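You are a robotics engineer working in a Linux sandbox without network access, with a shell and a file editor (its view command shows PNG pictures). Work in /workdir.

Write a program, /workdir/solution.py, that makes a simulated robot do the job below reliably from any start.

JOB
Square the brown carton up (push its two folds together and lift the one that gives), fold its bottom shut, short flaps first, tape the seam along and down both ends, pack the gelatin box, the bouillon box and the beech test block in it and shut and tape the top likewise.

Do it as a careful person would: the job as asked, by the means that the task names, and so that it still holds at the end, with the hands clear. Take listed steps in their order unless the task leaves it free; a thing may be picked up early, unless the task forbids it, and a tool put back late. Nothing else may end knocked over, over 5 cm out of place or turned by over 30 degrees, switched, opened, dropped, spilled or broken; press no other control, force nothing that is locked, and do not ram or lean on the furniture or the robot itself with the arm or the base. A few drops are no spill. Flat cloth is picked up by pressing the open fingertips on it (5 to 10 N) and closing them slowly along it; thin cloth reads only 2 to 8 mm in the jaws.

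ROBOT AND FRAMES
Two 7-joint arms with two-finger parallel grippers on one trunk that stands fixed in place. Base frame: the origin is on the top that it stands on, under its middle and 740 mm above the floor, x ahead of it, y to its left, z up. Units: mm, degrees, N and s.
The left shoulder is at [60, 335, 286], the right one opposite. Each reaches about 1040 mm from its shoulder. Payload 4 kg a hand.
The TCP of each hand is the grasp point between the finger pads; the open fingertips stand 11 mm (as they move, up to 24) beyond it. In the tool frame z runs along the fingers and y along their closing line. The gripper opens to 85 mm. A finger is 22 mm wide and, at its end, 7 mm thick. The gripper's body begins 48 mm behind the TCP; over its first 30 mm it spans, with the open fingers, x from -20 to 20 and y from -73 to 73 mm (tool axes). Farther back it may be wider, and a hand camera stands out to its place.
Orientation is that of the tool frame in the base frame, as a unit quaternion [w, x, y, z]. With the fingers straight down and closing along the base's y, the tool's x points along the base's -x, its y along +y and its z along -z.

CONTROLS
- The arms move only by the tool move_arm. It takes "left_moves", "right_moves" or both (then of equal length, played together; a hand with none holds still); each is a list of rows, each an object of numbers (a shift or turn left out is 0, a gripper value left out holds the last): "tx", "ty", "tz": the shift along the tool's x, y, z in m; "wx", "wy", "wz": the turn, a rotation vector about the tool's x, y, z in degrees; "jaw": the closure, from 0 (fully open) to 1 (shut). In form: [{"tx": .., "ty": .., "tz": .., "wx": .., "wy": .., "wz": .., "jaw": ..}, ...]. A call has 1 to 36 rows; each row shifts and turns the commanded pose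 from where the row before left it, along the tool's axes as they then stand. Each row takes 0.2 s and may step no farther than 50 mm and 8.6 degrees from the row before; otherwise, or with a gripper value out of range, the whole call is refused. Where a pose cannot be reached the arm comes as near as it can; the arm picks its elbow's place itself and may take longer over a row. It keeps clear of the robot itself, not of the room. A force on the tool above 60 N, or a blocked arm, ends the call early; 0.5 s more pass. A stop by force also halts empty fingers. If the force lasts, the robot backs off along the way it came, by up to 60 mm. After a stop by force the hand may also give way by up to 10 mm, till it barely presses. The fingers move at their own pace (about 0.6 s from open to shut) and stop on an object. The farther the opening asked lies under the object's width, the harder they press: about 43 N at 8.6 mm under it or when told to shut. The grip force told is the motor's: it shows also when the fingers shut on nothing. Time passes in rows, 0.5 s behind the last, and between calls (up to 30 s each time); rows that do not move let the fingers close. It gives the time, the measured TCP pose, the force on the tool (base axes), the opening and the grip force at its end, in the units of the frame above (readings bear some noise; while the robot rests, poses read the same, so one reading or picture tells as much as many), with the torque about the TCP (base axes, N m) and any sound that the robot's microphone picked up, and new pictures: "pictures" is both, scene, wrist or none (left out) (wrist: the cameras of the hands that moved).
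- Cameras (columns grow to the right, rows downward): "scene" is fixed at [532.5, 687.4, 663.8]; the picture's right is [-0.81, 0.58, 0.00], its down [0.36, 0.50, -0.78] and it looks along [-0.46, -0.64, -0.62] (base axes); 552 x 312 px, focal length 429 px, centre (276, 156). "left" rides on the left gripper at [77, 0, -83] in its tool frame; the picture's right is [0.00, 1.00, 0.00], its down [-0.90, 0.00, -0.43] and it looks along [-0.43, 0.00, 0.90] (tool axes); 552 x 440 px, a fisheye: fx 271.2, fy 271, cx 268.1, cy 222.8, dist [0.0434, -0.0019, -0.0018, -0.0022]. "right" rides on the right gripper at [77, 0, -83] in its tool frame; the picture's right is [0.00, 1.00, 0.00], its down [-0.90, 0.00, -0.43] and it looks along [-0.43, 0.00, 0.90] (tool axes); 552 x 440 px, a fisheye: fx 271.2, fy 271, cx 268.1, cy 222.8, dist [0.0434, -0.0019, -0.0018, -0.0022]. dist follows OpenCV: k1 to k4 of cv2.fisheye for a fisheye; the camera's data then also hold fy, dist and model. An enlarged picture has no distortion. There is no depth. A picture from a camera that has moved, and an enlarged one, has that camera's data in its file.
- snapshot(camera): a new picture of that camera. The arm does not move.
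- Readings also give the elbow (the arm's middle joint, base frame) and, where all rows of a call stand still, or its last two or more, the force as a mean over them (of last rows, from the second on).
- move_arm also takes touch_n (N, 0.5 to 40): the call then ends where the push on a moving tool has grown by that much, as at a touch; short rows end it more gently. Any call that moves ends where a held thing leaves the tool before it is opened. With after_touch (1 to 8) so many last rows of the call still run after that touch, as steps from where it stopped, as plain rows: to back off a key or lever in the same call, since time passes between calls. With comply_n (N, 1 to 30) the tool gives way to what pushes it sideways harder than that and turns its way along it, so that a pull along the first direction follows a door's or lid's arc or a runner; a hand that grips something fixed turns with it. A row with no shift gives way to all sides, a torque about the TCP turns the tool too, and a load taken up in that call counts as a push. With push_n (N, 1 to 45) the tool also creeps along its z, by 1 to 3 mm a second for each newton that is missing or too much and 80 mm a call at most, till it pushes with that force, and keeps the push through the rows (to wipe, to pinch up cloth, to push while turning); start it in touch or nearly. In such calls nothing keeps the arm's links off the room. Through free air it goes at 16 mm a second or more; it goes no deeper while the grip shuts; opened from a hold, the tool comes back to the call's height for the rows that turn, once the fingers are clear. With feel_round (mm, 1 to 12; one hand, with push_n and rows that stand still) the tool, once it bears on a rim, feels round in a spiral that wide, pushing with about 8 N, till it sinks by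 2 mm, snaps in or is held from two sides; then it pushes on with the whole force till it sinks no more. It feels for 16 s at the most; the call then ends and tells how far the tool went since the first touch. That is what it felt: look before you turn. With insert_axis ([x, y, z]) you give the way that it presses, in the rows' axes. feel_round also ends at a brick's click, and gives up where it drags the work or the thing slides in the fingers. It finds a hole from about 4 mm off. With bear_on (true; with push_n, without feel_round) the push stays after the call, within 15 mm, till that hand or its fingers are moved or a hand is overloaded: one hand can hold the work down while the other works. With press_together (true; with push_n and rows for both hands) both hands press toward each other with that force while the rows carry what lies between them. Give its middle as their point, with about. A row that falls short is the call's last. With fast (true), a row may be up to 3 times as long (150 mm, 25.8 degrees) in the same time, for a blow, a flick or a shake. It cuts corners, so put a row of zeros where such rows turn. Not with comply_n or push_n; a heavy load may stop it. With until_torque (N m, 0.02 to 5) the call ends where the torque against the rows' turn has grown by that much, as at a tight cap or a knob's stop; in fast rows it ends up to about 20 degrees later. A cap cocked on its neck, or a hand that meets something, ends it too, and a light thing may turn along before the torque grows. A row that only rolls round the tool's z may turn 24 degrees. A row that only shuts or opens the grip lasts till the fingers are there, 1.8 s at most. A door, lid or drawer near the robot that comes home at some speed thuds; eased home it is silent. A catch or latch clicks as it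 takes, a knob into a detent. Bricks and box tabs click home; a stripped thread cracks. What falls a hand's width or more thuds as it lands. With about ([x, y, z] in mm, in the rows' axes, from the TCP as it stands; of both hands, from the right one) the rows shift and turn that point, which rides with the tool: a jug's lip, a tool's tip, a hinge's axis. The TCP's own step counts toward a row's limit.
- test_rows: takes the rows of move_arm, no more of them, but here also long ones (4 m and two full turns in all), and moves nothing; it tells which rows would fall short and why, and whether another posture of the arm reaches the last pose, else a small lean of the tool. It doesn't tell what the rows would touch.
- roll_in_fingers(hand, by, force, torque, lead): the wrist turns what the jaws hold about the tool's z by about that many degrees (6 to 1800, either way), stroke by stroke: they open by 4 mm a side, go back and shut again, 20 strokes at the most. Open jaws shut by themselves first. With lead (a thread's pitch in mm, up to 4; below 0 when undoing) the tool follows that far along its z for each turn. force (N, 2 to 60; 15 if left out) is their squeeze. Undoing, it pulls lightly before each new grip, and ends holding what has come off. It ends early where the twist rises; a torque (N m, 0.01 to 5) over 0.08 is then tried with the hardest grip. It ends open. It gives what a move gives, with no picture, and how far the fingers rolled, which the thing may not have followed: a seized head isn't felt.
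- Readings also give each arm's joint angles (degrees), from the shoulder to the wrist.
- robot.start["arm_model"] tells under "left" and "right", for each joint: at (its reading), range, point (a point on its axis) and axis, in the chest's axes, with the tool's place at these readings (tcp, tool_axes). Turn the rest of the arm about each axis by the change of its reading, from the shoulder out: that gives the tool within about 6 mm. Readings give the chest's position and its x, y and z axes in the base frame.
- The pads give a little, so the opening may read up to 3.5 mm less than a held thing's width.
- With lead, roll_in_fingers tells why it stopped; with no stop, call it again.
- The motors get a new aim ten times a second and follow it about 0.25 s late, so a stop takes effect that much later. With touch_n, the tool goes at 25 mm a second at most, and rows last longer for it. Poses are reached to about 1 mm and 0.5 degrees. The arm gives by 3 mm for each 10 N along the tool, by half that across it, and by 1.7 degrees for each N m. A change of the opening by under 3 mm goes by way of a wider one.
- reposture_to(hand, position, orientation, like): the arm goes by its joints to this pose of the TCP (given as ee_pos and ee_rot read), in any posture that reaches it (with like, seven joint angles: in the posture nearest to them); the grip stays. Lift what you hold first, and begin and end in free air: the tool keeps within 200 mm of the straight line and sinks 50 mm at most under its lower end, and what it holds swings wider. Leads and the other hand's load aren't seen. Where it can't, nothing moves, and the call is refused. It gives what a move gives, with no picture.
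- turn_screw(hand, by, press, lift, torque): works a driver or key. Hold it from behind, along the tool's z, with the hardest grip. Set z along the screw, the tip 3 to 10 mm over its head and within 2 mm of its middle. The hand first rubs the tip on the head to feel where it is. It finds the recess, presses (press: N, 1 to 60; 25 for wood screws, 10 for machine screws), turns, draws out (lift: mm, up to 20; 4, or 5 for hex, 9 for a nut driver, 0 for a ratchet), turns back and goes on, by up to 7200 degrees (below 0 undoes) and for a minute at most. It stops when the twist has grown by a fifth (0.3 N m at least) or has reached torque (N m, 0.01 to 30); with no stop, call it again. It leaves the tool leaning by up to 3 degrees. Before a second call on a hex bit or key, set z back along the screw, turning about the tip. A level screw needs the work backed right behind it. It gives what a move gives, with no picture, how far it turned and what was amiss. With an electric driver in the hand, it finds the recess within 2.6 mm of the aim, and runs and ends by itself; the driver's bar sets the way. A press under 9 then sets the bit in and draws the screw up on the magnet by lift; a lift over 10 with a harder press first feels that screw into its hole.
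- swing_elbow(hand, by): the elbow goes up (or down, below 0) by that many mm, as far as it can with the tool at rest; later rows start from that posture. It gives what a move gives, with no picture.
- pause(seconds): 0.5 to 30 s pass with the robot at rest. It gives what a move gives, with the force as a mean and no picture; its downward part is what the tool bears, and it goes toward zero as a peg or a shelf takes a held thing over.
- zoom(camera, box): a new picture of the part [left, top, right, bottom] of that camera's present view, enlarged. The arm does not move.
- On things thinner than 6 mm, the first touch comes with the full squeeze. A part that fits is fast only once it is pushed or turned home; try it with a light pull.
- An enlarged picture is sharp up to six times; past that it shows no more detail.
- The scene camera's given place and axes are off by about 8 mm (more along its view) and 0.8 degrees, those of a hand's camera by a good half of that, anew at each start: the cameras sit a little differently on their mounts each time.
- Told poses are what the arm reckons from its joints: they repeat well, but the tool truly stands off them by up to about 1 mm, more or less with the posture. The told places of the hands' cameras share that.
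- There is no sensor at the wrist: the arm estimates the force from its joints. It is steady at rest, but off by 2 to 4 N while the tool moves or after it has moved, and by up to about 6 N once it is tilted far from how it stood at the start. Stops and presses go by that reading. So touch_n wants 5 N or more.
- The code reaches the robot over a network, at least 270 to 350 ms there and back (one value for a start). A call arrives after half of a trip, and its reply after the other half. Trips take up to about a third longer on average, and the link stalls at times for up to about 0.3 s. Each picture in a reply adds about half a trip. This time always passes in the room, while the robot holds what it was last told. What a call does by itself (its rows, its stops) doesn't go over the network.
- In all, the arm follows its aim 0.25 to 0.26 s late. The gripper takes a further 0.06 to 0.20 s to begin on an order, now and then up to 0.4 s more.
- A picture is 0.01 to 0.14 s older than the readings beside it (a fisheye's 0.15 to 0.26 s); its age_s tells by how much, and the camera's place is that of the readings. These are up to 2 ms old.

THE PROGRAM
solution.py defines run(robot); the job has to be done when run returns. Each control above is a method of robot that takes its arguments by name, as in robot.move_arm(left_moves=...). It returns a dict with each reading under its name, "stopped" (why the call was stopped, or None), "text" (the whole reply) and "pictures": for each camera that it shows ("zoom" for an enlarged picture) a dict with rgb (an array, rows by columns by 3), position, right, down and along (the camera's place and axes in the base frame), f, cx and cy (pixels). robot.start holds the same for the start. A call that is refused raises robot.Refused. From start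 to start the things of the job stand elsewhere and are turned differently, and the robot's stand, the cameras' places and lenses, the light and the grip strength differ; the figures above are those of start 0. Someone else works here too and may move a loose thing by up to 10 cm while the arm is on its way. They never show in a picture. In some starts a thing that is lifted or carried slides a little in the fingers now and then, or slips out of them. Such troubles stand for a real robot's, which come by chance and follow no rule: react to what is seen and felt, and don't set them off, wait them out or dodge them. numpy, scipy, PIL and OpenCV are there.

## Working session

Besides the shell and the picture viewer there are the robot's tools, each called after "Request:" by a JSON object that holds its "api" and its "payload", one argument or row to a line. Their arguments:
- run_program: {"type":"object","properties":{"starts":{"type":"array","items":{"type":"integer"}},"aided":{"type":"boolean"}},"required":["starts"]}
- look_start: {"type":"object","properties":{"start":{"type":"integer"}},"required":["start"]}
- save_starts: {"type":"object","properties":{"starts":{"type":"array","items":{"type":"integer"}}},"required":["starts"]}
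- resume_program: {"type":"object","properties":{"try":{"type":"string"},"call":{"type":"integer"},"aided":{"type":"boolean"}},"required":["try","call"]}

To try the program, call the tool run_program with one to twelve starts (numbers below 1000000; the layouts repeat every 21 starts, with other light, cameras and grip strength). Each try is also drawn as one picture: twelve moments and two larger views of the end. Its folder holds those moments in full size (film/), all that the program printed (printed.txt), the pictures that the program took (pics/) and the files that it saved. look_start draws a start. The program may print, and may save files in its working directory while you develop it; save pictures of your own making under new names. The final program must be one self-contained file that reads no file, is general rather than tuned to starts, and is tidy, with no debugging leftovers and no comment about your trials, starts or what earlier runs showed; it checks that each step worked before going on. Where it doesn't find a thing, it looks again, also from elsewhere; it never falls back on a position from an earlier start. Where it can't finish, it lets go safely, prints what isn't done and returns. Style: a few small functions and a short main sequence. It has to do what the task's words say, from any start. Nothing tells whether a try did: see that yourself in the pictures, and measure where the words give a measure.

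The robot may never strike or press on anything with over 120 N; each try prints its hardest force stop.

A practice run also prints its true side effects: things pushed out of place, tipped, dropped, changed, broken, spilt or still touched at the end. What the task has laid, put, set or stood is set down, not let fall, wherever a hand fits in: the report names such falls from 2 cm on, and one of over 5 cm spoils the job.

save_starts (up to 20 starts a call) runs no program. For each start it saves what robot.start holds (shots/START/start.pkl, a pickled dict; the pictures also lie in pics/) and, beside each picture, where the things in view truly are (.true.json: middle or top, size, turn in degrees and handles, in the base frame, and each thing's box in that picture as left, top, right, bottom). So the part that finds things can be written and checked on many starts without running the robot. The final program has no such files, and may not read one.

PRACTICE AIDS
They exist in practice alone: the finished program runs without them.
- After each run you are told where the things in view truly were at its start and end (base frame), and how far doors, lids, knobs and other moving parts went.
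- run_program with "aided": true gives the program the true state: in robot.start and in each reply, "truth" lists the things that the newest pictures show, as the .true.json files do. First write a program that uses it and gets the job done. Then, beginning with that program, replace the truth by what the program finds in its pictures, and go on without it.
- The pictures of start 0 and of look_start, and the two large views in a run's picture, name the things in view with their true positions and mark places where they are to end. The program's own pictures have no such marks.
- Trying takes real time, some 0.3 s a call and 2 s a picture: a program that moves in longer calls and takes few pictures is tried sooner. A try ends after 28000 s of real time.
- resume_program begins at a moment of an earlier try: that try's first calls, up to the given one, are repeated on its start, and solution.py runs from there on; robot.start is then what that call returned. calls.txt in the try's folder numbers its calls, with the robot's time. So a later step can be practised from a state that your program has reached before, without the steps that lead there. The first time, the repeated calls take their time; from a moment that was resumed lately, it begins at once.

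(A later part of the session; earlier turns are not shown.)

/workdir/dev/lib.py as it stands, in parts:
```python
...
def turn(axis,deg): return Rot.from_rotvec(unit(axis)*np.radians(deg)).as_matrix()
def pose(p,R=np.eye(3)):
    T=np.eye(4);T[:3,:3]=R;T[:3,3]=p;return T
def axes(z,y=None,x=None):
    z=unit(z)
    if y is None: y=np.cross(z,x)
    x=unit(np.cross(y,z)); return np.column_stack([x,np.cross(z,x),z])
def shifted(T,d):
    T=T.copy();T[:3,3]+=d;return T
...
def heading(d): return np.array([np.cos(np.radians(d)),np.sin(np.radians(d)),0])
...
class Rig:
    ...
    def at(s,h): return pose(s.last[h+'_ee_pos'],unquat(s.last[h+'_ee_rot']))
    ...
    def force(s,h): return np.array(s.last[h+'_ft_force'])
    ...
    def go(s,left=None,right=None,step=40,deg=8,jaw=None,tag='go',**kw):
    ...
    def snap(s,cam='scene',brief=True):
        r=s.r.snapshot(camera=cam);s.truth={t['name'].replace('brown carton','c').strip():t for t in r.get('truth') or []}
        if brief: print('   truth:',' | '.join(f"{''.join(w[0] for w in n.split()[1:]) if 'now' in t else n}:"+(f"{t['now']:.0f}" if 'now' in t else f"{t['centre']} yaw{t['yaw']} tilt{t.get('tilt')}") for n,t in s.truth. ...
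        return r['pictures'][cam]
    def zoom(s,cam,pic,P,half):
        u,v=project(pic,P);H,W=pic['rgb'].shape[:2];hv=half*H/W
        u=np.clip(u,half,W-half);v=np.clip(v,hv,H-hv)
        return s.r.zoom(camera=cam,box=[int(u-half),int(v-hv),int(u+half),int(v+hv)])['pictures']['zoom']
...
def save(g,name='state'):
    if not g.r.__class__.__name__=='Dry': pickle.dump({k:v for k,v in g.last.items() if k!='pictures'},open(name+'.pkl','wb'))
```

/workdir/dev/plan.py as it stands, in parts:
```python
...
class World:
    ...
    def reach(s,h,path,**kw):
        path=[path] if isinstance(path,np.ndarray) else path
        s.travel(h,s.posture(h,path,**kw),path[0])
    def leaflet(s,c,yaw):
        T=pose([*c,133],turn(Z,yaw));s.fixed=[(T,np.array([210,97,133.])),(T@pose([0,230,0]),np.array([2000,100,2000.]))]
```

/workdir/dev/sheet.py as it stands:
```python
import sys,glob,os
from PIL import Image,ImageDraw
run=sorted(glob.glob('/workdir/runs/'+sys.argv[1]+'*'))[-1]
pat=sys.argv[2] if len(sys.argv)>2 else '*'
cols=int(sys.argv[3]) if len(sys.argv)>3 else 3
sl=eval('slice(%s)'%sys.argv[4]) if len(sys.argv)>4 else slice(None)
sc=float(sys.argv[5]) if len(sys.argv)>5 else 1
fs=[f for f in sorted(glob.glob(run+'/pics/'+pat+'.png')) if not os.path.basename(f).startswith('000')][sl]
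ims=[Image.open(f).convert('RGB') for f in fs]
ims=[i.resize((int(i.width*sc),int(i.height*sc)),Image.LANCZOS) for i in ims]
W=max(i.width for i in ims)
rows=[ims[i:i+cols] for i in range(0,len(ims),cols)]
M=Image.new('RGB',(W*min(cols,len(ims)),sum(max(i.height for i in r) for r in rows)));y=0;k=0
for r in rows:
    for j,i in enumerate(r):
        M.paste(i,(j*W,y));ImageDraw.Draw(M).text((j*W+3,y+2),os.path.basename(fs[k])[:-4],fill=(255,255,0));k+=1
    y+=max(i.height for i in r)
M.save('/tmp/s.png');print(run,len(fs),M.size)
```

Request:
{"api": "resume_program", "payload": {
  "try": "010_start2",
  "call": 8,
  "aided": true
}}

```text
start 2: the program ran to its end; ended at 32 s after 10 calls; force stops 0; side effects: loan carton is still touched; loan carton right is still touched; loan carton back is still touched; loan carton left is still touched; picture: runs/011_start2/film.png
truly, at the start (base frame, mm): brown carton middle [164.0, -35.0, 2.0], turned -85.0 degrees; gelatin box middle [317.0, 240.0, 15.0], turned 72.0 degrees; brown carton inside top [120.0, -39.0, 79.0], turned -85.0 degrees; bouillon box middle [62.0, 139.0, 16.0], turned 95.0 degrees; beech test block middle [119.0, 230.0, 18.0], turned 38.0 degrees; carton leaflet middle [514.0, -6.0, 133.0], turned -89.0 degrees; brown carton front top flap middle [253.0, -27.0, 2.0], turned to 0.0 degrees (shut 90.0, open 0.0); brown carton left top flap middle [246.0, 8.0, 8.0], turned to 0.0 degrees (shut 90.0, open 0.0); brown carton back top flap middle [266.0, -176.0, 11.0], turned to 0.0 degrees (shut 90.0, open 0.0); brown carton left wall middle [161.0, 0.0, 8.0], turned to 2.0 degrees (shut 90.0, open 0.0); brown carton back wall middle [177.0, -184.0, 11.0], turned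 to 178.0 degrees (shut 90.0, open 0.0); brown carton left bottom flap middle [76.0, -8.0, 8.0], turned to 0.0 degrees (shut 90.0, open 0.0)
truly, at the end (base frame, mm): brown carton middle [161.0, -33.0, 4.0], turned -84.0 degrees; gelatin box middle [317.0, 240.0, 15.0], turned 72.0 degrees; brown carton inside top [117.0, -36.0, 80.0], turned -84.0 degrees; bouillon box middle [62.0, 139.0, 16.0], turned 95.0 degrees; beech test block middle [119.0, 230.0, 18.0], turned 38.0 degrees; brown carton left wall middle [158.0, 2.0, 10.0], turned to 2.0 degrees (shut 90.0, open 0.0); brown carton right wall middle [180.0, -217.0, 10.0], turned to 2.0 degrees (shut 90.0, open 0.0); brown carton left top flap middle [242.0, 11.0, 10.0], turned to 0.0 degrees (shut 90.0, open 0.0); brown carton right top flap middle [265.0, -208.0, 10.0], turned to -0.0 degrees (shut 90.0, open 0.0); brown carton back wall middle [177.0, -182.0, 16.0], turned to 178.0 degrees (shut 90.0, open 0.0); brown carton right bottom flap middle [96.0, -225.0, 10.0], turned to -0.0 degrees (shut 90.0, open 0.0); brown carton left bottom flap middle [73.0, -6.0, 10.0], turned to 0.0 degrees (shut 90.0, open 0.0); brown carton front top flap middle [250.0, -23.0, 4.0], turned to 0.0 degrees (shut 90.0, open 0.0); brown carton back top flap middle [265.0, -172.0, 16.0], turned to 0.0 degrees (shut 90.0, open 0.0); brown carton back bottom flap middle [88.0, -191.0, 16.0], turned to 0.0 degrees (shut 90.0, open 0.0); brown carton front bottom flap middle [73.0, -42.0, 4.0], turned to 0.0 degrees (shut 90.0, open 0.0)
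truly, parts that move: brown carton front top flap turns from 90 (shut) to 0 (open) degrees: 0 at the start, 0 to 0 on the way, 0 at the end; brown carton left top flap turns from 90 (shut) to 0 (open) degrees: 0 at the start, 0 to 0 on the way, 0 at the end; brown carton back top flap turns from 90 (shut) to 0 (open) degrees: 0 at the start, 0 to 0 on the way, 0 at the end; brown carton left wall turns from 90 (shut) to 0 (open) degrees: 2 at the start, 2 to 2 on the way, 2 at the end; brown carton back wall turns from 90 (shut) to 0 (open) degrees: 178 at the start, 178 to 178 on the way, 178 at the end; brown carton left bottom flap turns from 90 (shut) to 0 (open) degrees: 0 at the start, 0 to 0 on the way, 0 at the end; brown carton front bottom flap turns from 90 (shut) to 0 (open) degrees: 0 at the start, 0 to 0 on the way, 0 at the end; brown carton back bottom flap turns from 90 (shut) to 0 (open) degrees: 0 at the start, 0 to 0 on the way, 0 at the end
go t=24 l p=[163.8  88.   23.8] err=[-1.3  1.7  0.1],0.3 F=[0.1 8.2 3.1] M=[0.29, 0.12, -0.06] w=0.0 g=10.1 q=[  36   44   -6  125  -30   40 -108]
go t=24 r p=[ 197.  -302.4   24.8] err=[-0.3 -2.  -0.2],0.4 F=[ 1.2 -9.  -3.2] M=[-0.14, 0.2, -0.1] w=0.0 g=9.9 q=[-135  -59 -119  133  -46   60  -29]
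   truth: c:[163.0, -33.0, 2.0] yaw-85.0 tilt0 | lw:2 | rw:2 | ltf:0 | rtf:-0 | bw:178 | rbf:-0 | lbf:0 | ftf:0 | btf:0 | bbf:0 | fbf:0
go t=26 l p=[163.3  87.9  23.9] err=[-1.9  3.6  0.2],0.6 F=[ 0.2 12.4  3. ] M=[0.42, 0.23, -0.15] w=0.0 g=10.0 q=[  37   44   -5  124  -30   40 -109]
go t=26 r p=[ 197.1 -302.    25.9] err=[-0.1 -3.6 -0.6],0.7 F=[  2.6 -13.8  -2.4] M=[-0.17, 0.21, -0.09] w=0.0 g=10.1 q=[-134  -59 -118  133  -46   61  -30]
   truth: c:[163.0, -33.0, 3.0] yaw-85.0 tilt0 | lw:2 | rw:2 | ltf:0 | rtf:-0 | bw:178 | rbf:-0 | lbf:0 | ftf:0 | btf:0 | bbf:0 | fbf:0
go t=28 l p=[162.7  88.2  23.7] err=[-2.7  5.9  0. ],0.9 F=[ 0.9 16.9  2.4] M=[0.52, 0.42, -0.17] w=0.0 g=10.7 q=[  37   44   -5  124  -30   40 -109]
go t=28 r p=[ 197.6 -301.5   26.8] err=[ 0.6 -5.1 -1.2],1.1 F=[  2.3 -18.1  -2.9] M=[-0.28, 0.22, -0.06] w=0.0 g=10.0 q=[-134  -59 -118  133  -45   61  -30]
   truth: c:[162.0, -33.0, 3.0] yaw-84.0 tilt1 | lw:2 | rw:2 | ltf:0 | rtf:-0 | bw:178 | rbf:-0 | lbf:0 | ftf:0 | btf:0 | bbf:0 | fbf:0
go t=30 l p=[161.8  87.8  23.8] err=[-3.8  7.5  0.1],1.3 F=[ 0.2 20.7  2.2] M=[0.62, 0.35, -0.2] w=0.0 g=10.5 q=[  37   44   -5  124  -29   40 -109]
go t=30 r p=[ 197.8 -301.2   28.8] err=[ 1.  -6.8 -0.7],1.4 F=[  2.  -21.8  -2.5] M=[-0.35, 0.12, 0.06] w=0.0 g=10.0 q=[-133  -59 -118  133  -45   61  -31]
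   truth: c:[162.0, -33.0, 3.0] yaw-84.0 tilt1 | lw:2 | rw:2 | ltf:0 | rtf:-0 | bw:178 | rbf:-0 | lbf:0 | ftf:0 | btf:0 | bbf:0 | fbf:0
go t=32 l p=[161.3  88.2  23.9] err=[-4.5  9.9  0.2],1.6 F=[ 0.1 23.9  2.8] M=[0.67, 0.35, -0.28] w=0.0 g=10.2 q=[  38   44   -5  124  -29   41 -110]
go t=32 r p=[ 198.  -301.    30.7] err=[ 1.4 -8.6 -0.3],1.7 F=[  2.7 -24.5  -2.4] M=[-0.6, 0.11, 0.14] w=0.0 g=10.1 q=[-133  -58 -118  133  -45   61  -31]
   truth: c:[161.0, -33.0, 4.0] yaw-84.0 tilt1 | lw:2 | rw:2 | ltf:0 | rtf:-0 | bw:178 | rbf:-0 | lbf:0 | ftf:0 | btf:0 | bbf:0 | fbf:0
33.75017046928406
```

```bash
cd /workdir && python3 - <<'EOF'
s=open('/workdir/dev/lib.py').read()
s=s.replace("""f"{t['now']:.0f}" if""","""f"{t['now']:g}" if""").replace("for n,t in s.truth.items() if n.startswith","for n,t in sorted(s.truth.items(),key=lambda a:a[0].split()[::-1]) if n.startswith").replace("' | '.join","' '.join")
open('/workdir/dev/lib.py','w').write(s)
EOF
cat > solution.py <<'EOF'
import sys,os
sys.path.insert(0,'/workdir/dev')
from plan import *
def run(robot):
    g=Rig(robot);t0=time.time();W=World(g);W.leaflet([514,-6],-89)
    g.go(left=g.aim['left'],right=g.aim['right'],jaw=1,tag=None)
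    tips=np.array([[a,b,22.] for a in(11,-11) for b in(7,-7)])
    P=np.array([290,150,0.])
    R0=axes(-Z,x=-X)
    Rs=[R0,turn(Y,-10)@R0,turn(Y,-20)@R0,turn(X,15)@R0,turn(X,30)@R0,turn(X,45)@R0]
    Ts=[pose(P-Z*(tips@R.T)[:,2].min(),R) for R in Rs]
    g.go(right=shifted(g.aim['right'],[0,-350,100]),tag=None)
    W.reach('left',[shifted(Ts[0],60*Z)]+Ts)
    for T in Ts:
        g.go(left=shifted(T,8*Z),tag=None);f0=g.force('left')[2]
        for d in (2,5):
            g.go(left=shifted(T,-d*Z),step=3,tag=None)
            A=g.at('left');print(d,'corner z',(tips@A[:3,:3].T+A[:3,3])[:,2].min().round(2),'F',round(g.force('left')[2]-f0,1),g.last['left_grip_width'])
        g.go(left=shifted(T,10*Z),tag=None)
    print(time.time()-t0)
EOF
python3 dev/dry.py 2 | grep -E "posture|SHORT|Error"
```

```text
posture left NoneTraceback (most recent call last):
  File "/workdir/dev/dry.py", line 34, in <module>
    runpy.run_path(sys.argv[2] if len(sys.argv)>2 else '/workdir/solution.py')['run'](Dry(sys.argv[1]))
    ~~~~~~~~~~~~~~~~~~~~~~~~~~~~~~~~~~~~~~~~~~~~~~~~~~~~~~~~~~~~~~~~~~~~~~~~~~~~~~~~~^^^^^^^^^^^^^^^^^^
  File "/workdir/solution.py", line 13, in run
    W.reach('left',[shifted(Ts[0],60*Z)]+Ts)
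    ~~~~~~~^^^^^^^^^^^^^^^^^^^^^^^^^^^^^^^^^
  File "/workdir/dev/plan.py", line 85, in reach
    s.travel(h,s.posture(h,path,**kw),path[0])
               ~~~~~~~~~^^^^^^^^^^^^^
  File "/workdir/dev/plan.py", line 43, in posture
    return best[1]
           ~~~~^^^
TypeError: 'NoneType' object is not subscriptable
```

Request:
{"api": "run_program", "payload": {
  "starts": [2],
  "aided": true
}}

```text
start 2: the program crashed; ended at 5 s after 2 calls; force stops 0; side effects: none; picture: runs/012_start2/film.png
truly, at the start (base frame, mm): brown carton middle [164.0, -35.0, 2.0], turned -85.0 degrees; gelatin box middle [317.0, 240.0, 15.0], turned 72.0 degrees; brown carton inside top [120.0, -39.0, 79.0], turned -85.0 degrees; bouillon box middle [62.0, 139.0, 16.0], turned 95.0 degrees; beech test block middle [119.0, 230.0, 18.0], turned 38.0 degrees; carton leaflet middle [514.0, -6.0, 133.0], turned -89.0 degrees; brown carton front top flap middle [253.0, -27.0, 2.0], turned to 0.0 degrees (shut 90.0, open 0.0); brown carton left top flap middle [246.0, 8.0, 8.0], turned to 0.0 degrees (shut 90.0, open 0.0); brown carton back top flap middle [266.0, -176.0, 11.0], turned to 0.0 degrees (shut 90.0, open 0.0); brown carton left wall middle [161.0, 0.0, 8.0], turned to 2.0 degrees (shut 90.0, open 0.0); brown carton back wall middle [177.0, -184.0, 11.0], turned to 178.0 degrees (shut 90.0, open 0.0); brown carton left bottom flap middle [76.0, -8.0, 8.0], turned to 0.0 degrees (shut 90.0, open 0.0)
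truly, at the end (base frame, mm): brown carton middle [164.0, -35.0, 2.0], turned -85.0 degrees; gelatin box middle [317.0, 240.0, 15.0], turned 72.0 degrees; brown carton inside top [120.0, -39.0, 79.0], turned -85.0 degrees; bouillon box middle [62.0, 139.0, 16.0], turned 95.0 degrees; beech test block middle [119.0, 230.0, 18.0], turned 38.0 degrees; red tape gun middle [202.0, -494.0, 29.0], turned -9.0 degrees; brown carton right top flap middle [265.0, -212.0, 4.0], turned to -0.0 degrees (shut 90.0, open 0.0); brown carton back top flap middle [266.0, -176.0, 11.0], turned to 0.0 degrees (shut 90.0, open 0.0); carton leaflet middle [514.0, -6.0, 133.0], turned -89.0 degrees
truly, parts that move: brown carton front top flap turns from 90 (shut) to 0 (open) degrees: 0 at the start, 0 to 0 on the way, 0 at the end; brown carton left top flap turns from 90 (shut) to 0 (open) degrees: 0 at the start, 0 to 0 on the way, 0 at the end; brown carton back top flap turns from 90 (shut) to 0 (open) degrees: 0 at the start, 0 to 0 on the way, 0 at the end; brown carton left wall turns from 90 (shut) to 0 (open) degrees: 2 at the start, 2 to 2 on the way, 2 at the end; brown carton back wall turns from 90 (shut) to 0 (open) degrees: 178 at the start, 178 to 178 on the way, 178 at the end; brown carton left bottom flap turns from 90 (shut) to 0 (open) degrees: 0 at the start, 0 to 0 on the way, 0 at the end; brown carton right top flap turns from 90 (shut) to 0 (open) degrees: -0 at the start, -0 to -0 on the way, -0 at the end
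posture left None
Traceback (most recent call last):
  File "solution.py", line 13, in run
    W.reach('left',[shifted(Ts[0],60*Z)]+Ts)
    ~~~~~~~^^^^^^^^^^^^^^^^^^^^^^^^^^^^^^^^^
  File "/workdir/dev/plan.py", line 85, in reach
    s.travel(h,s.posture(h,path,**kw),path[0])
               ~~~~~~~~~^^^^^^^^^^^^^
  File "/workdir/dev/plan.py", line 43, in posture
    return best[1]
           ~~~~^^^
TypeError: 'NoneType' object is not subscriptable
```

```bash
cd /workdir && sed -i 's/turn(Y,-10)/turn(Y,12)/; s/turn(Y,-20)/turn(Y,25)/; s/\[290,150,0.\]/[230,110,0.]/' solution.py && python3 dev/dry.py 2 | grep -E "posture|SHORT|Error"
```

```text
posture left (array([  12.8,   31.9,  -53.1,  133.9, -132.9,  -35.2, -102.6]), 8, 15)
```

Request:
{"api": "run_program", "payload": {
  "starts": [2],
  "aided": true
}}

```text
start 2: the program ran to its end; ended at 47 s after 29 calls; force stops 0; side effects: none; picture: runs/013_start2/film.png
truly, at the start (base frame, mm): brown carton middle [164.0, -35.0, 2.0], turned -85.0 degrees; gelatin box middle [317.0, 240.0, 15.0], turned 72.0 degrees; brown carton inside top [120.0, -39.0, 79.0], turned -85.0 degrees; bouillon box middle [62.0, 139.0, 16.0], turned 95.0 degrees; beech test block middle [119.0, 230.0, 18.0], turned 38.0 degrees; carton leaflet middle [514.0, -6.0, 133.0], turned -89.0 degrees; brown carton front top flap middle [253.0, -27.0, 2.0], turned to 0.0 degrees (shut 90.0, open 0.0); brown carton left top flap middle [246.0, 8.0, 8.0], turned to 0.0 degrees (shut 90.0, open 0.0); brown carton back top flap middle [266.0, -176.0, 11.0], turned to 0.0 degrees (shut 90.0, open 0.0); brown carton left wall middle [161.0, 0.0, 8.0], turned to 2.0 degrees (shut 90.0, open 0.0); brown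 carton back wall middle [177.0, -184.0, 11.0], turned to 178.0 degrees (shut 90.0, open 0.0); brown carton left bottom flap middle [76.0, -8.0, 8.0], turned to 0.0 degrees (shut 90.0, open 0.0)
truly, at the end (base frame, mm): brown carton middle [164.0, -35.0, 2.0], turned -85.0 degrees; gelatin box middle [317.0, 240.0, 15.0], turned 72.0 degrees; brown carton inside top [120.0, -39.0, 79.0], turned -85.0 degrees; bouillon box middle [62.0, 139.0, 16.0], turned 95.0 degrees; beech test block middle [119.0, 230.0, 18.0], turned 38.0 degrees; brown carton left top flap middle [246.0, 8.0, 8.0], turned to 0.0 degrees (shut 90.0, open 0.0); brown carton left wall middle [161.0, 0.0, 8.0], turned to 2.0 degrees (shut 90.0, open 0.0); brown carton front top flap middle [253.0, -27.0, 2.0], turned to 0.0 degrees (shut 90.0, open 0.0); brown carton left bottom flap middle [76.0, -8.0, 8.0], turned to 0.0 degrees (shut 90.0, open 0.0); brown carton front bottom flap middle [76.0, -43.0, 2.0], turned to 0.0 degrees (shut 90.0, open 0.0); brown carton back top flap middle [266.0, -176.0, 11.0], turned to 0.0 degrees (shut 90.0, open 0.0); brown carton back wall middle [177.0, -184.0, 11.0], turned to 178.0 degrees (shut 90.0, open 0.0); carton leaflet middle [514.0, -6.0, 133.0], turned -89.0 degrees; brown carton right top flap middle [265.0, -212.0, 4.0], turned to -0.0 degrees (shut 90.0, open 0.0); brown carton back bottom flap middle [89.0, -192.0, 11.0], turned to 0.0 degrees (shut 90.0, open 0.0); brown carton right wall middle [181.0, -219.0, 4.0], turned to 2.0 degrees (shut 90.0, open 0.0)
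truly, parts that move: brown carton front top flap turns from 90 (shut) to 0 (open) degrees: 0 at the start, 0 to 0 on the way, 0 at the end; brown carton left top flap turns from 90 (shut) to 0 (open) degrees: 0 at the start, 0 to 0 on the way, 0 at the end; brown carton back top flap turns from 90 (shut) to 0 (open) degrees: 0 at the start, 0 to 0 on the way, 0 at the end; brown carton left wall turns from 90 (shut) to 0 (open) degrees: 2 at the start, 2 to 2 on the way, 2 at the end; brown carton back wall turns from 90 (shut) to 0 (open) degrees: 178 at the start, 178 to 178 on the way, 178 at the end; brown carton left bottom flap turns from 90 (shut) to 0 (open) degrees: 0 at the start, 0 to 0 on the way, 0 at the end; brown carton front bottom flap turns from 90 (shut) to 0 (open) degrees: 0 at the start, 0 to 0 on the way, 0 at the end; brown carton back bottom flap turns from 90 (shut) to 0 (open) degrees: 0 at the start, 0 to 0 on the way, 0 at the end
posture left (array([  12.8,   31.9,  -53.1,  133.9, -132.9,  -35.2, -102.6]), 8, 15)
hop off [  40.2   29.2  -16.   127.4  -72.9   -8.7 -134.9] [  39.8   29.2  -16.3  127.2  -75.8   -8.6 -131.7]
travel 3 hops 13s t=17 l p=[229.8 110.2  81.9] err=[-0.2  0.2 -0.1],0.4 F=[ 0.3 -0.4 -0.6] M=[0.17, 0.26, 0.07] w=0.0 g=15.4 q=[  14   31  -51  134 -134  -34 -101]
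2 corner z 1.66 F 14.3 0.0
5 corner z 1.66 F 24.9 0.0
2 corner z 1.81 F 11.2 0.0
5 corner z 1.72 F 20.6 0.0
2 corner z 1.81 F 9.2 0.0
5 corner z 1.71 F 17.5 0.0
2 corner z 0.82 F 8.5 0.0
5 corner z 0.72 F 16.7 0.0
2 corner z 0.26 F 6.5 0.0
5 corner z 0.17 F 13.8 0.0
2 corner z -0.3 F 5.4 0.0
5 corner z -0.38 F 14.1 0.0
75.82392644882202
```

```bash
cd /workdir && cat >> dev/lib.py <<'EOF'
TIPS=np.array([[a,b,23.7] for a in(11,-11) for b in(5,-5)])
def corner_at(P,R,d):
    c=TIPS@R.T;return pose(P-c[np.argmax(c@d)],R)
def lowest(T): return (TIPS@T[:3,:3].T+T[:3,3])[:,2].min()
def rad(a): return np.radians(a)
def sin(a): return np.sin(np.radians(a))
def cos(a): return np.cos(np.radians(a))
EOF
cat > solution.py <<'EOF'
import sys,os
sys.path.insert(0,'/workdir/dev')
from plan import *
def run(robot):
    g=Rig(robot);t0=time.time();W=World(g);W.leaflet([514,-6],-89)
    c=np.array([164,-35,0.]);e=heading(-85);f=heading(5)
    g.go(left=g.aim['left'],right=g.aim['right'],jaw=1,tag=None)
    def ori(out,lean,fw,tw):
        R=axes(-Z*cos(fw)-f*sin(fw),x=-f)
        return turn(np.cross(Z,out),lean)@turn(np.cross(out,f),tw)@R
    L1=corner_at(c-110*e+2.8*Z,ori(-e,6,30,4),e);L0=shifted(L1,-10*e)
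    R1=corner_at(c+260*e+10.5*Z,ori(e,15,32,4),-e);R0=shifted(R1,10*e)
    print(lowest(L1),lowest(R1))
    W.reach('left',[shifted(L0,80*Z),L0],other=False)
    W.reach('right',[shifted(R0,100*Z),R0,shifted(R0,-150*e+150*Z)])
    g.go(left=L0,right=R0,step=20)
    g.go(left=L1,right=R1,step=3)
    for k in range(6):
        g.go(left=shifted(g.aim['left'],2.5*e),right=shifted(g.aim['right'],-2.5*e+1*Z),step=1)
        g.snap('right')
    save(g)
    print(time.time()-t0)
EOF
python3 dev/dry.py 2 | grep -vE "^go|truth"
```

```text
1.7572616281528433 7.9181142508314935
posture left (array([ 47. ,  26.9,   9.5, 128.4, 145.3, -51.7,  -8.9]), 15, 59)
travel 3 hops 12s t=13 l p=[155.5  92.3 108.2] err=[0. 0. 0.],0.0 F=[0. 0. 0.] M=[0.0, 0.0, 0.0] w=0.0 g=0.0 q=[ 47  27   9 128 145 -52  -9] 
posture right (array([-53.8,  49.7, -75.2, 129.6,  27.5,  69.2, 148.3]), 12, 47)
travel 3 hops 12s t=25 r p=[ 192.1 -314.9  134.3] err=[0. 0. 0.],0.0 F=[0. 0. 0.] M=[0.0, 0.0, 0.0] w=0.0 g=0.0 q=[-54  50 -75 130  28  69 148] 
0.6406426429748535
```

Request:
{"api": "run_program", "payload": {
  "starts": [2],
  "aided": true
}}

```text
start 2: the program ran to its end; ended at 43 s after 22 calls; force stops 0; side effects: none; picture: runs/014_start2/film.png
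truly, at the start (base frame, mm): brown carton middle [164.0, -35.0, 2.0], turned -85.0 degrees; gelatin box middle [317.0, 240.0, 15.0], turned 72.0 degrees; brown carton inside top [120.0, -39.0, 79.0], turned -85.0 degrees; bouillon box middle [62.0, 139.0, 16.0], turned 95.0 degrees; beech test block middle [119.0, 230.0, 18.0], turned 38.0 degrees; carton leaflet middle [514.0, -6.0, 133.0], turned -89.0 degrees; brown carton front top flap middle [253.0, -27.0, 2.0], turned to 0.0 degrees (shut 90.0, open 0.0); brown carton left top flap middle [246.0, 8.0, 8.0], turned to 0.0 degrees (shut 90.0, open 0.0); brown carton back top flap middle [266.0, -176.0, 11.0], turned to 0.0 degrees (shut 90.0, open 0.0); brown carton left wall middle [161.0, 0.0, 8.0], turned to 2.0 degrees (shut 90.0, open 0.0); brown carton back wall middle [177.0, -184.0, 11.0], turned to 178.0 degrees (shut 90.0, open 0.0); brown carton left bottom flap middle [76.0, -8.0, 8.0], turned to 0.0 degrees (shut 90.0, open 0.0)
truly, at the end (base frame, mm): brown carton middle [166.0, -50.0, 2.0], turned -86.0 degrees; gelatin box middle [317.0, 240.0, 15.0], turned 72.0 degrees; brown carton inside top [122.0, -54.0, 79.0], turned -86.0 degrees; bouillon box middle [62.0, 139.0, 16.0], turned 95.0 degrees; beech test block middle [119.0, 230.0, 18.0], turned 38.0 degrees; brown carton right wall middle [180.0, -235.0, 4.0], turned to 2.0 degrees (shut 90.0, open 0.0); brown carton left wall middle [164.0, -15.0, 8.0], turned to 2.0 degrees (shut 90.0, open 0.0); brown carton back wall middle [177.0, -200.0, 11.0], turned to 178.0 degrees (shut 90.0, open 0.0); brown carton right bottom flap middle [95.0, -241.0, 4.0], turned to -0.0 degrees (shut 90.0, open 0.0); brown carton left top flap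 middle [249.0, -9.0, 8.0], turned to 0.0 degrees (shut 90.0, open 0.0); brown carton left bottom flap middle [79.0, -21.0, 8.0], turned to 0.0 degrees (shut 90.0, open 0.0); brown carton back top flap middle [266.0, -194.0, 11.0], turned to -0.0 degrees (shut 90.0, open 0.0); brown carton back bottom flap middle [88.0, -206.0, 11.0], turned to 0.0 degrees (shut 90.0, open 0.0); brown carton front top flap middle [255.0, -44.0, 2.0], turned to 0.0 degrees (shut 90.0, open 0.0); brown carton front bottom flap middle [78.0, -57.0, 2.0], turned to 0.1 degrees (shut 90.0, open 0.0); red tape gun middle [202.0, -494.0, 29.0], turned -9.0 degrees
truly, parts that move: brown carton front top flap turns from 90 (shut) to 0 (open) degrees: 0 at the start, 0 to 0 on the way, 0 at the end; brown carton left top flap turns from 90 (shut) to 0 (open) degrees: 0 at the start, 0 to 0 on the way, 0 at the end; brown carton back top flap turns from 90 (shut) to 0 (open) degrees: 0 at the start, 0 to 0 on the way, -0 at the end; brown carton left wall turns from 90 (shut) to 0 (open) degrees: 2 at the start, 2 to 2 on the way, 2 at the end; brown carton back wall turns from 90 (shut) to 0 (open) degrees: 178 at the start, 178 to 178 on the way, 178 at the end; brown carton left bottom flap turns from 90 (shut) to 0 (open) degrees: 0 at the start, 0 to 0 on the way, 0 at the end; brown carton front bottom flap turns from 90 (shut) to 0 (open) degrees: 0 at the start, 0 to 0.1 on the way, 0.1 at the end; brown carton back bottom flap turns from 90 (shut) to 0 (open) degrees: 0 at the start, 0 to 0 on the way, 0 at the end
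=[ 1.5 -0.1 -2.4] M=[-0.01, 0.18, -0.16] w=0.0 g=16.7 q=[-43  62 -60 134  44  55 139]
go t=33 l p=[156.3  82.3  28.4] err=[-0.3  2.5  0.2],0.3 F=[0.7 4.3 1.9] M=[0.24, 0.35, -0.2] w=0.0 g=15.2 q=[ 44  41   5 129 136 -40   2]
go t=33 r p=[ 190.4 -304.2   34.8] err=[-0.6 -1.7 -0.5],0.4 F=[ 1.9 -3.3 -2.4] M=[-0.24, 0.17, -0.04] w=0.0 g=16.1 q=[-43  62 -60 134  44  55 138]
   truth: c:[164.0, -35.0, 2.0] yaw-85.0 tilt0 bbf:0 fbf:0 lbf:0 rbf:-0 btf:0 ftf:0 ltf:0 rtf:-0 bw:178 lw:2 rw:2
go t=35 l p=[156.2  81.6  28.4] err=[-0.6  4.3  0.2],0.6 F=[0.4 9.2 2.1] M=[0.31, 0.36, -0.19] w=0.0 g=14.8 q=[ 45  41   5 129 136 -40   1]
go t=35 r p=[ 190.3 -303.5   35.8] err=[-0.5 -3.5 -0.5],0.6 F=[ 2.4 -8.  -2. ] M=[-0.23, 0.15, -0.02] w=0.0 g=16.0 q=[-43  62 -60 134  44  55 138]
   truth: c:[164.0, -36.0, 2.0] yaw-85.0 tilt0 bbf:0 fbf:0 lbf:0 rbf:-0 btf:0 ftf:0 ltf:0 rtf:-0 bw:178 lw:2 rw:2
go t=37 l p=[156.2  81.1  28.5] err=[-0.9  6.3  0.3],0.9 F=[ 0.3 13.9  2.9] M=[0.38, 0.33, -0.21] w=0.0 g=15.0 q=[ 45  41   5 128 137 -40   0]
go t=37 r p=[ 190.1 -302.9   36.7] err=[-0.5 -5.4 -0.6],0.8 F=[  1.9 -13.3  -1.7] M=[-0.2, 0.1, -0.11] w=0.0 g=16.2 q=[-42  61 -60 134  44  55 138]
   truth: c:[163.0, -36.0, 2.0] yaw-85.0 tilt0 bbf:0 fbf:0 lbf:0 rbf:-0 btf:0 ftf:0 ltf:0 rtf:-0 bw:178 lw:2 rw:2
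go t=39 l p=[158.3  72.7  28.1] err=[ 1.   0.4 -0.1],0.2 F=[ 1.  -0.8  0. ] M=[0.24, 0.23, -0.04] w=0.0 g=15.4 q=[ 46  41   5 128 136 -40   0]
go t=39 r p=[ 190.2 -294.6   37.9] err=[-0.1  0.4 -0.4],0.3 F=[ 1.2  0.3 -0.5] M=[-0.12, 0.16, -0.05] w=0.0 g=16.1 q=[-42  62 -61 134  44  54 137]
   truth: c:[166.0, -46.0, 3.0] yaw-86.0 tilt0 bbf:0 fbf:0.1 lbf:0 rbf:-0 btf:-0 ftf:0 ltf:0 bw:178 lw:2 rw:2
go t=41 l p=[158.5  71.2  28.7] err=[1.  1.3 0.5],0.2 F=[ 1.3 -1.2  0. ] M=[0.3, 0.34, -0.13] w=0.0 g=15.6 q=[ 45  41   5 128 136 -40   0]
go t=41 r p=[ 190.  -292.9   38.9] err=[-0.1 -0.4 -0.4],0.2 F=[ 0.3 -0.7 -1.9] M=[0.1, 0.15, -0.13] w=0.0 g=16.2 q=[-42  62 -61 134  43  54 137]
   truth: c:[166.0, -47.0, 2.0] yaw-86.0 tilt0 bbf:0 fbf:0.1 lbf:0 rbf:-0 btf:-0 ftf:0 ltf:0 bw:178 lw:2 rw:2
go t=43 l p=[158.6  67.9  28.9] err=[0.9 0.5 0.7],0.2 F=[ 1.  -0.8  0. ] M=[0.27, 0.29, -0.17] w=0.0 g=15.3 q=[ 46  41   4 127 136 -40   0]
go t=43 r p=[ 189.7 -290.1   39.8] err=[-0.2 -0.1 -0.5],0.2 F=[ 0.2 -1.2 -3.3] M=[0.28, 0.24, -0.28] w=0.0 g=16.2 q=[-41  61 -61 134  43  54 137]
   truth: c:[166.0, -50.0, 2.0] yaw-86.0 tilt0 bbf:0 fbf:0.1 lbf:0 rbf:-0 btf:-0 ftf:0 ltf:0 bw:178 lw:2 rw:2
91.42077994346619
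```

```bash
cd /workdir && tail -3 runs/011_start2/calls.txt && cat > solution.py <<'EOF'
import sys,os
sys.path.insert(0,'/workdir/dev')
from plan import *
def run(robot):
    g=Rig(robot);t0=time.time();W=World(g);W.leaflet([514,-6],-89)
    c=np.array([164,-35,0.]);e=heading(-85);f=heading(5)
    for d,u in ((16,-2),(6,0),(0,3),(0,8),(0,20)):
        g.go(left=shifted(g.aim['left'],d*e),right=shifted(g.aim['right'],-d*e+u*Z),step=3)
        p=g.snap('right')
    g.zoom('right',p,c+260*e+40*f+30*Z,90)
    p=g.snap('left');g.zoom('left',p,c-110*e+40*f,90)
    save(g)
    print(time.time()-t0)
EOF
```

```text
16 30.1 s snapshot
17 31.7 s move_arm
18 32.0 s snapshot
```

Request:
{"api": "resume_program", "payload": {
  "try": "010_start2",
  "call": 8,
  "aided": true
}}

```text
start 2: the program ran to its end; ended at 35 s after 13 calls; force stops 0; side effects: loan carton is still touched; loan carton right is still touched; loan carton back is still touched; loan carton left is still touched; loan carton back bottom is still touched; picture: runs/015_start2/film.png
truly, at the start (base frame, mm): brown carton middle [164.0, -35.0, 2.0], turned -85.0 degrees; gelatin box middle [317.0, 240.0, 15.0], turned 72.0 degrees; brown carton inside top [120.0, -39.0, 79.0], turned -85.0 degrees; bouillon box middle [62.0, 139.0, 16.0], turned 95.0 degrees; beech test block middle [119.0, 230.0, 18.0], turned 38.0 degrees; carton leaflet middle [514.0, -6.0, 133.0], turned -89.0 degrees; brown carton front top flap middle [253.0, -27.0, 2.0], turned to 0.0 degrees (shut 90.0, open 0.0); brown carton left top flap middle [246.0, 8.0, 8.0], turned to 0.0 degrees (shut 90.0, open 0.0); brown carton back top flap middle [266.0, -176.0, 11.0], turned to 0.0 degrees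 (shut 90.0, open 0.0); brown carton left wall middle [161.0, 0.0, 8.0], turned to 2.0 degrees (shut 90.0, open 0.0); brown carton back wall middle [177.0, -184.0, 11.0], turned to 178.0 degrees (shut 90.0, open 0.0); brown carton left bottom flap middle [76.0, -8.0, 8.0], turned to 0.0 degrees (shut 90.0, open 0.0)
truly, at the end (base frame, mm): brown carton middle [163.0, -41.0, 2.0], turned -82.0 degrees; gelatin box middle [317.0, 240.0, 15.0], turned 72.0 degrees; brown carton inside top [119.0, -47.0, 79.0], turned -82.0 degrees; bouillon box middle [62.0, 139.0, 16.0], turned 95.0 degrees; beech test block middle [119.0, 230.0, 18.0], turned 38.0 degrees; brown carton left wall middle [158.0, -4.0, 20.0], turned to 10.8 degrees (shut 90.0, open 0.0); brown carton right wall middle [190.0, -223.0, 16.0], turned to 10.8 degrees (shut 90.0, open 0.0); brown carton left top flap middle [242.0, 8.0, 20.0], turned to 0.0 degrees (shut 90.0, open 0.0); brown carton right top flap middle [274.0, -211.0, 16.0], turned to 0.0 degrees (shut 90.0, open 0.0); brown carton back wall middle [184.0, -186.0, 34.0], turned to 169.2 degrees (shut 90.0, open 0.0); brown carton right bottom flap middle [105.0, -235.0, 16.0], turned to -0.0 degrees (shut 90.0, open 0.0); brown carton left bottom flap middle [74.0, -16.0, 20.0], turned to 0.0 degrees (shut 90.0, open 0.0); brown carton front top flap middle [251.0, -28.0, 2.0], turned to 0.1 degrees (shut 90.0, open 0.0); brown carton back top flap middle [272.0, -174.0, 34.0], turned to 0.0 degrees (shut 90.0, open 0.0); brown carton back bottom flap middle [96.0, -199.0, 33.0], turned to 0.5 degrees (shut 90.0, open 0.0); brown carton front bottom flap middle [76.0, -53.0, 2.0], turned to 0.0 degrees (shut 90.0, open 0.0)
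truly, parts that move: brown carton front top flap turns from 90 (shut) to 0 (open) degrees: 0 at the start, 0 to 0.1 on the way, 0.1 at the end; brown carton left top flap turns from 90 (shut) to 0 (open) degrees: 0 at the start, 0 to 0 on the way, 0 at the end; brown carton back top flap turns from 90 (shut) to 0 (open) degrees: 0 at the start, 0 to 0 on the way, 0 at the end; brown carton left wall turns from 90 (shut) to 0 (open) degrees: 2 at the start, 2 to 10.8 on the way, 10.8 at the end; brown carton back wall turns from 90 (shut) to 0 (open) degrees: 178 at the start, 169.2 to 178 on the way, 169.2 at the end; brown carton left bottom flap turns from 90 (shut) to 0 (open) degrees: 0 at the start, 0 to 0 on the way, 0 at the end; brown carton right wall turns from 90 (shut) to 0 (open) degrees: 2 at the start, 2 to 10.8 on the way, 10.8 at the end; brown carton right top flap turns from 90 (shut) to 0 (open) degrees: -0 at the start, -0 to -0 on the way, 0 at the end
go t=25 l p=[159.   86.9  24.8] err=[-7.3 14.5  1.1],2.4 F=[-3.1 36.5  9.3] M=[0.69, -0.01, -0.3] w=0.0 g=10.1 q=[  38   44   -5  123  -29   42 -110]
go t=25 r p=[ 200.9 -300.8   23.1] err=[  4.8 -14.3   1.6],2.5 F=[  3.4 -32.5   8.1] M=[-0.54, 0.39, 0.29] w=0.0 g=9.9 q=[-133  -60 -119  132  -46   60  -32]
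   truth: c:[160.0, -33.0, 2.0] yaw-83.0 tilt0 bbf:0 fbf:0 lbf:0 rbf:-0 btf:0 ftf:0.1 ltf:0 rtf:-0 bw:178 lw:2 rw:2
go t=26 l p=[156.5  85.6  25.2] err=[-10.3  19.2   1.5],3.2 F=[-5.9 43.4 10. ] M=[0.96, 0.21, -0.42] w=0.0 g=10.7 q=[  39   44   -4  123  -29   43 -111]
go t=26 r p=[ 203.1 -301.2   22.9] err=[  7.5 -20.7   1.4],3.5 F=[  2.6 -35.8  11.2] M=[-0.42, 0.52, 0.25] w=0.0 g=10.0 q=[-132  -59 -118  132  -46   60  -33]
   truth: c:[159.0, -34.0, 2.0] yaw-82.0 tilt0 bbf:0 fbf:0 lbf:0 rbf:-0 btf:0 ftf:0.1 ltf:0 rtf:0 bw:178 lw:2 rw:2
go t=28 l p=[157.2  83.8  24.6] err=[-9.6 17.4  0.9],3.0 F=[-5.2 39.2  7.2] M=[0.86, 0.38, -0.37] w=0.0 g=9.9 q=[  39   44   -5  123  -29   43 -111]
go t=28 r p=[ 204.8 -302.9   23.6] err=[  9.2 -22.4  -0.9],4.1 F=[  2.4 -32.5   7.5] M=[-0.53, 0.48, 0.28] w=0.0 g=10.0 q=[-131  -59 -118  132  -45   59  -33]
   truth: c:[160.0, -36.0, 2.0] yaw-82.0 tilt0 bbf:0 fbf:0 lbf:0 rbf:-0 btf:0 ftf:0.1 ltf:0 rtf:0 bw:178 lw:2 rw:2
go t=30 l p=[159.3  79.7  23.7] err=[-7.5 13.3  0. ],2.2 F=[-4.7 30.3  3.6] M=[0.73, 0.26, -0.24] w=0.0 g=10.4 q=[  39   44   -5  122  -29   42 -111]
go t=30 r p=[ 210.  -306.5   27.2] err=[ 14.4 -26.   -5.3],5.3 F=[  4.3 -28.3  -1.8] M=[-0.58, 0.21, 0.27] w=0.0 g=10.2 q=[-131  -58 -117  132  -45   59  -33]
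   truth: c:[163.0, -40.0, 2.0] yaw-82.0 tilt0 bbf:0 fbf:0 lbf:0 rbf:-0 btf:0 ftf:0.1 ltf:0 rtf:0 bw:177 lw:3.1 rw:3.1
go t=32 l p=[159.4  79.8  23.7] err=[-7.4 13.4  0. ],2.2 F=[-4.1 30.7  3.8] M=[0.69, 0.29, -0.23] w=0.0 g=10.2 q=[  39   44   -5  123  -29   42 -111]
go t=32 r p=[ 209.2 -304.6   47.4] err=[ 13.6 -24.1  -5.1],5.1 F=[  5.8 -27.4   0.3] M=[-0.83, 0.25, 0.22] w=0.0 g=10.7 q=[-129  -55 -115  132  -41   60  -36]
   truth: c:[163.0, -41.0, 2.0] yaw-82.0 tilt0 bbf:0.5 fbf:0 lbf:0 rbf:-0 btf:0 ftf:0.1 ltf:0 rtf:0 bw:169.2 lw:10.8 rw:10.8
   truth: c:[163.0, -41.0, 2.0] yaw-82.0 tilt0 bbf:0.5 fbf:0 lbf:0 rbf:-0 btf:0 ftf:0.1 ltf:0 rtf:0 bw:169.2 lw:10.8 rw:10.8
54.11137247085571
```

```bash
cd /workdir && python3 dev/sheet.py 015 '*' 4 -4,None 0.85; tail -9 runs/015_start2/calls.txt
```

```text
/workdir/runs/015_start2 4 (1876, 469)
13 27.9 s move_arm
14 28.2 s snapshot
15 29.8 s move_arm
16 30.1 s snapshot
17 32.5 s move_arm
18 32.9 s snapshot
19 33.3 s zoom
20 33.8 s snapshot
21 34.3 s zoom
```

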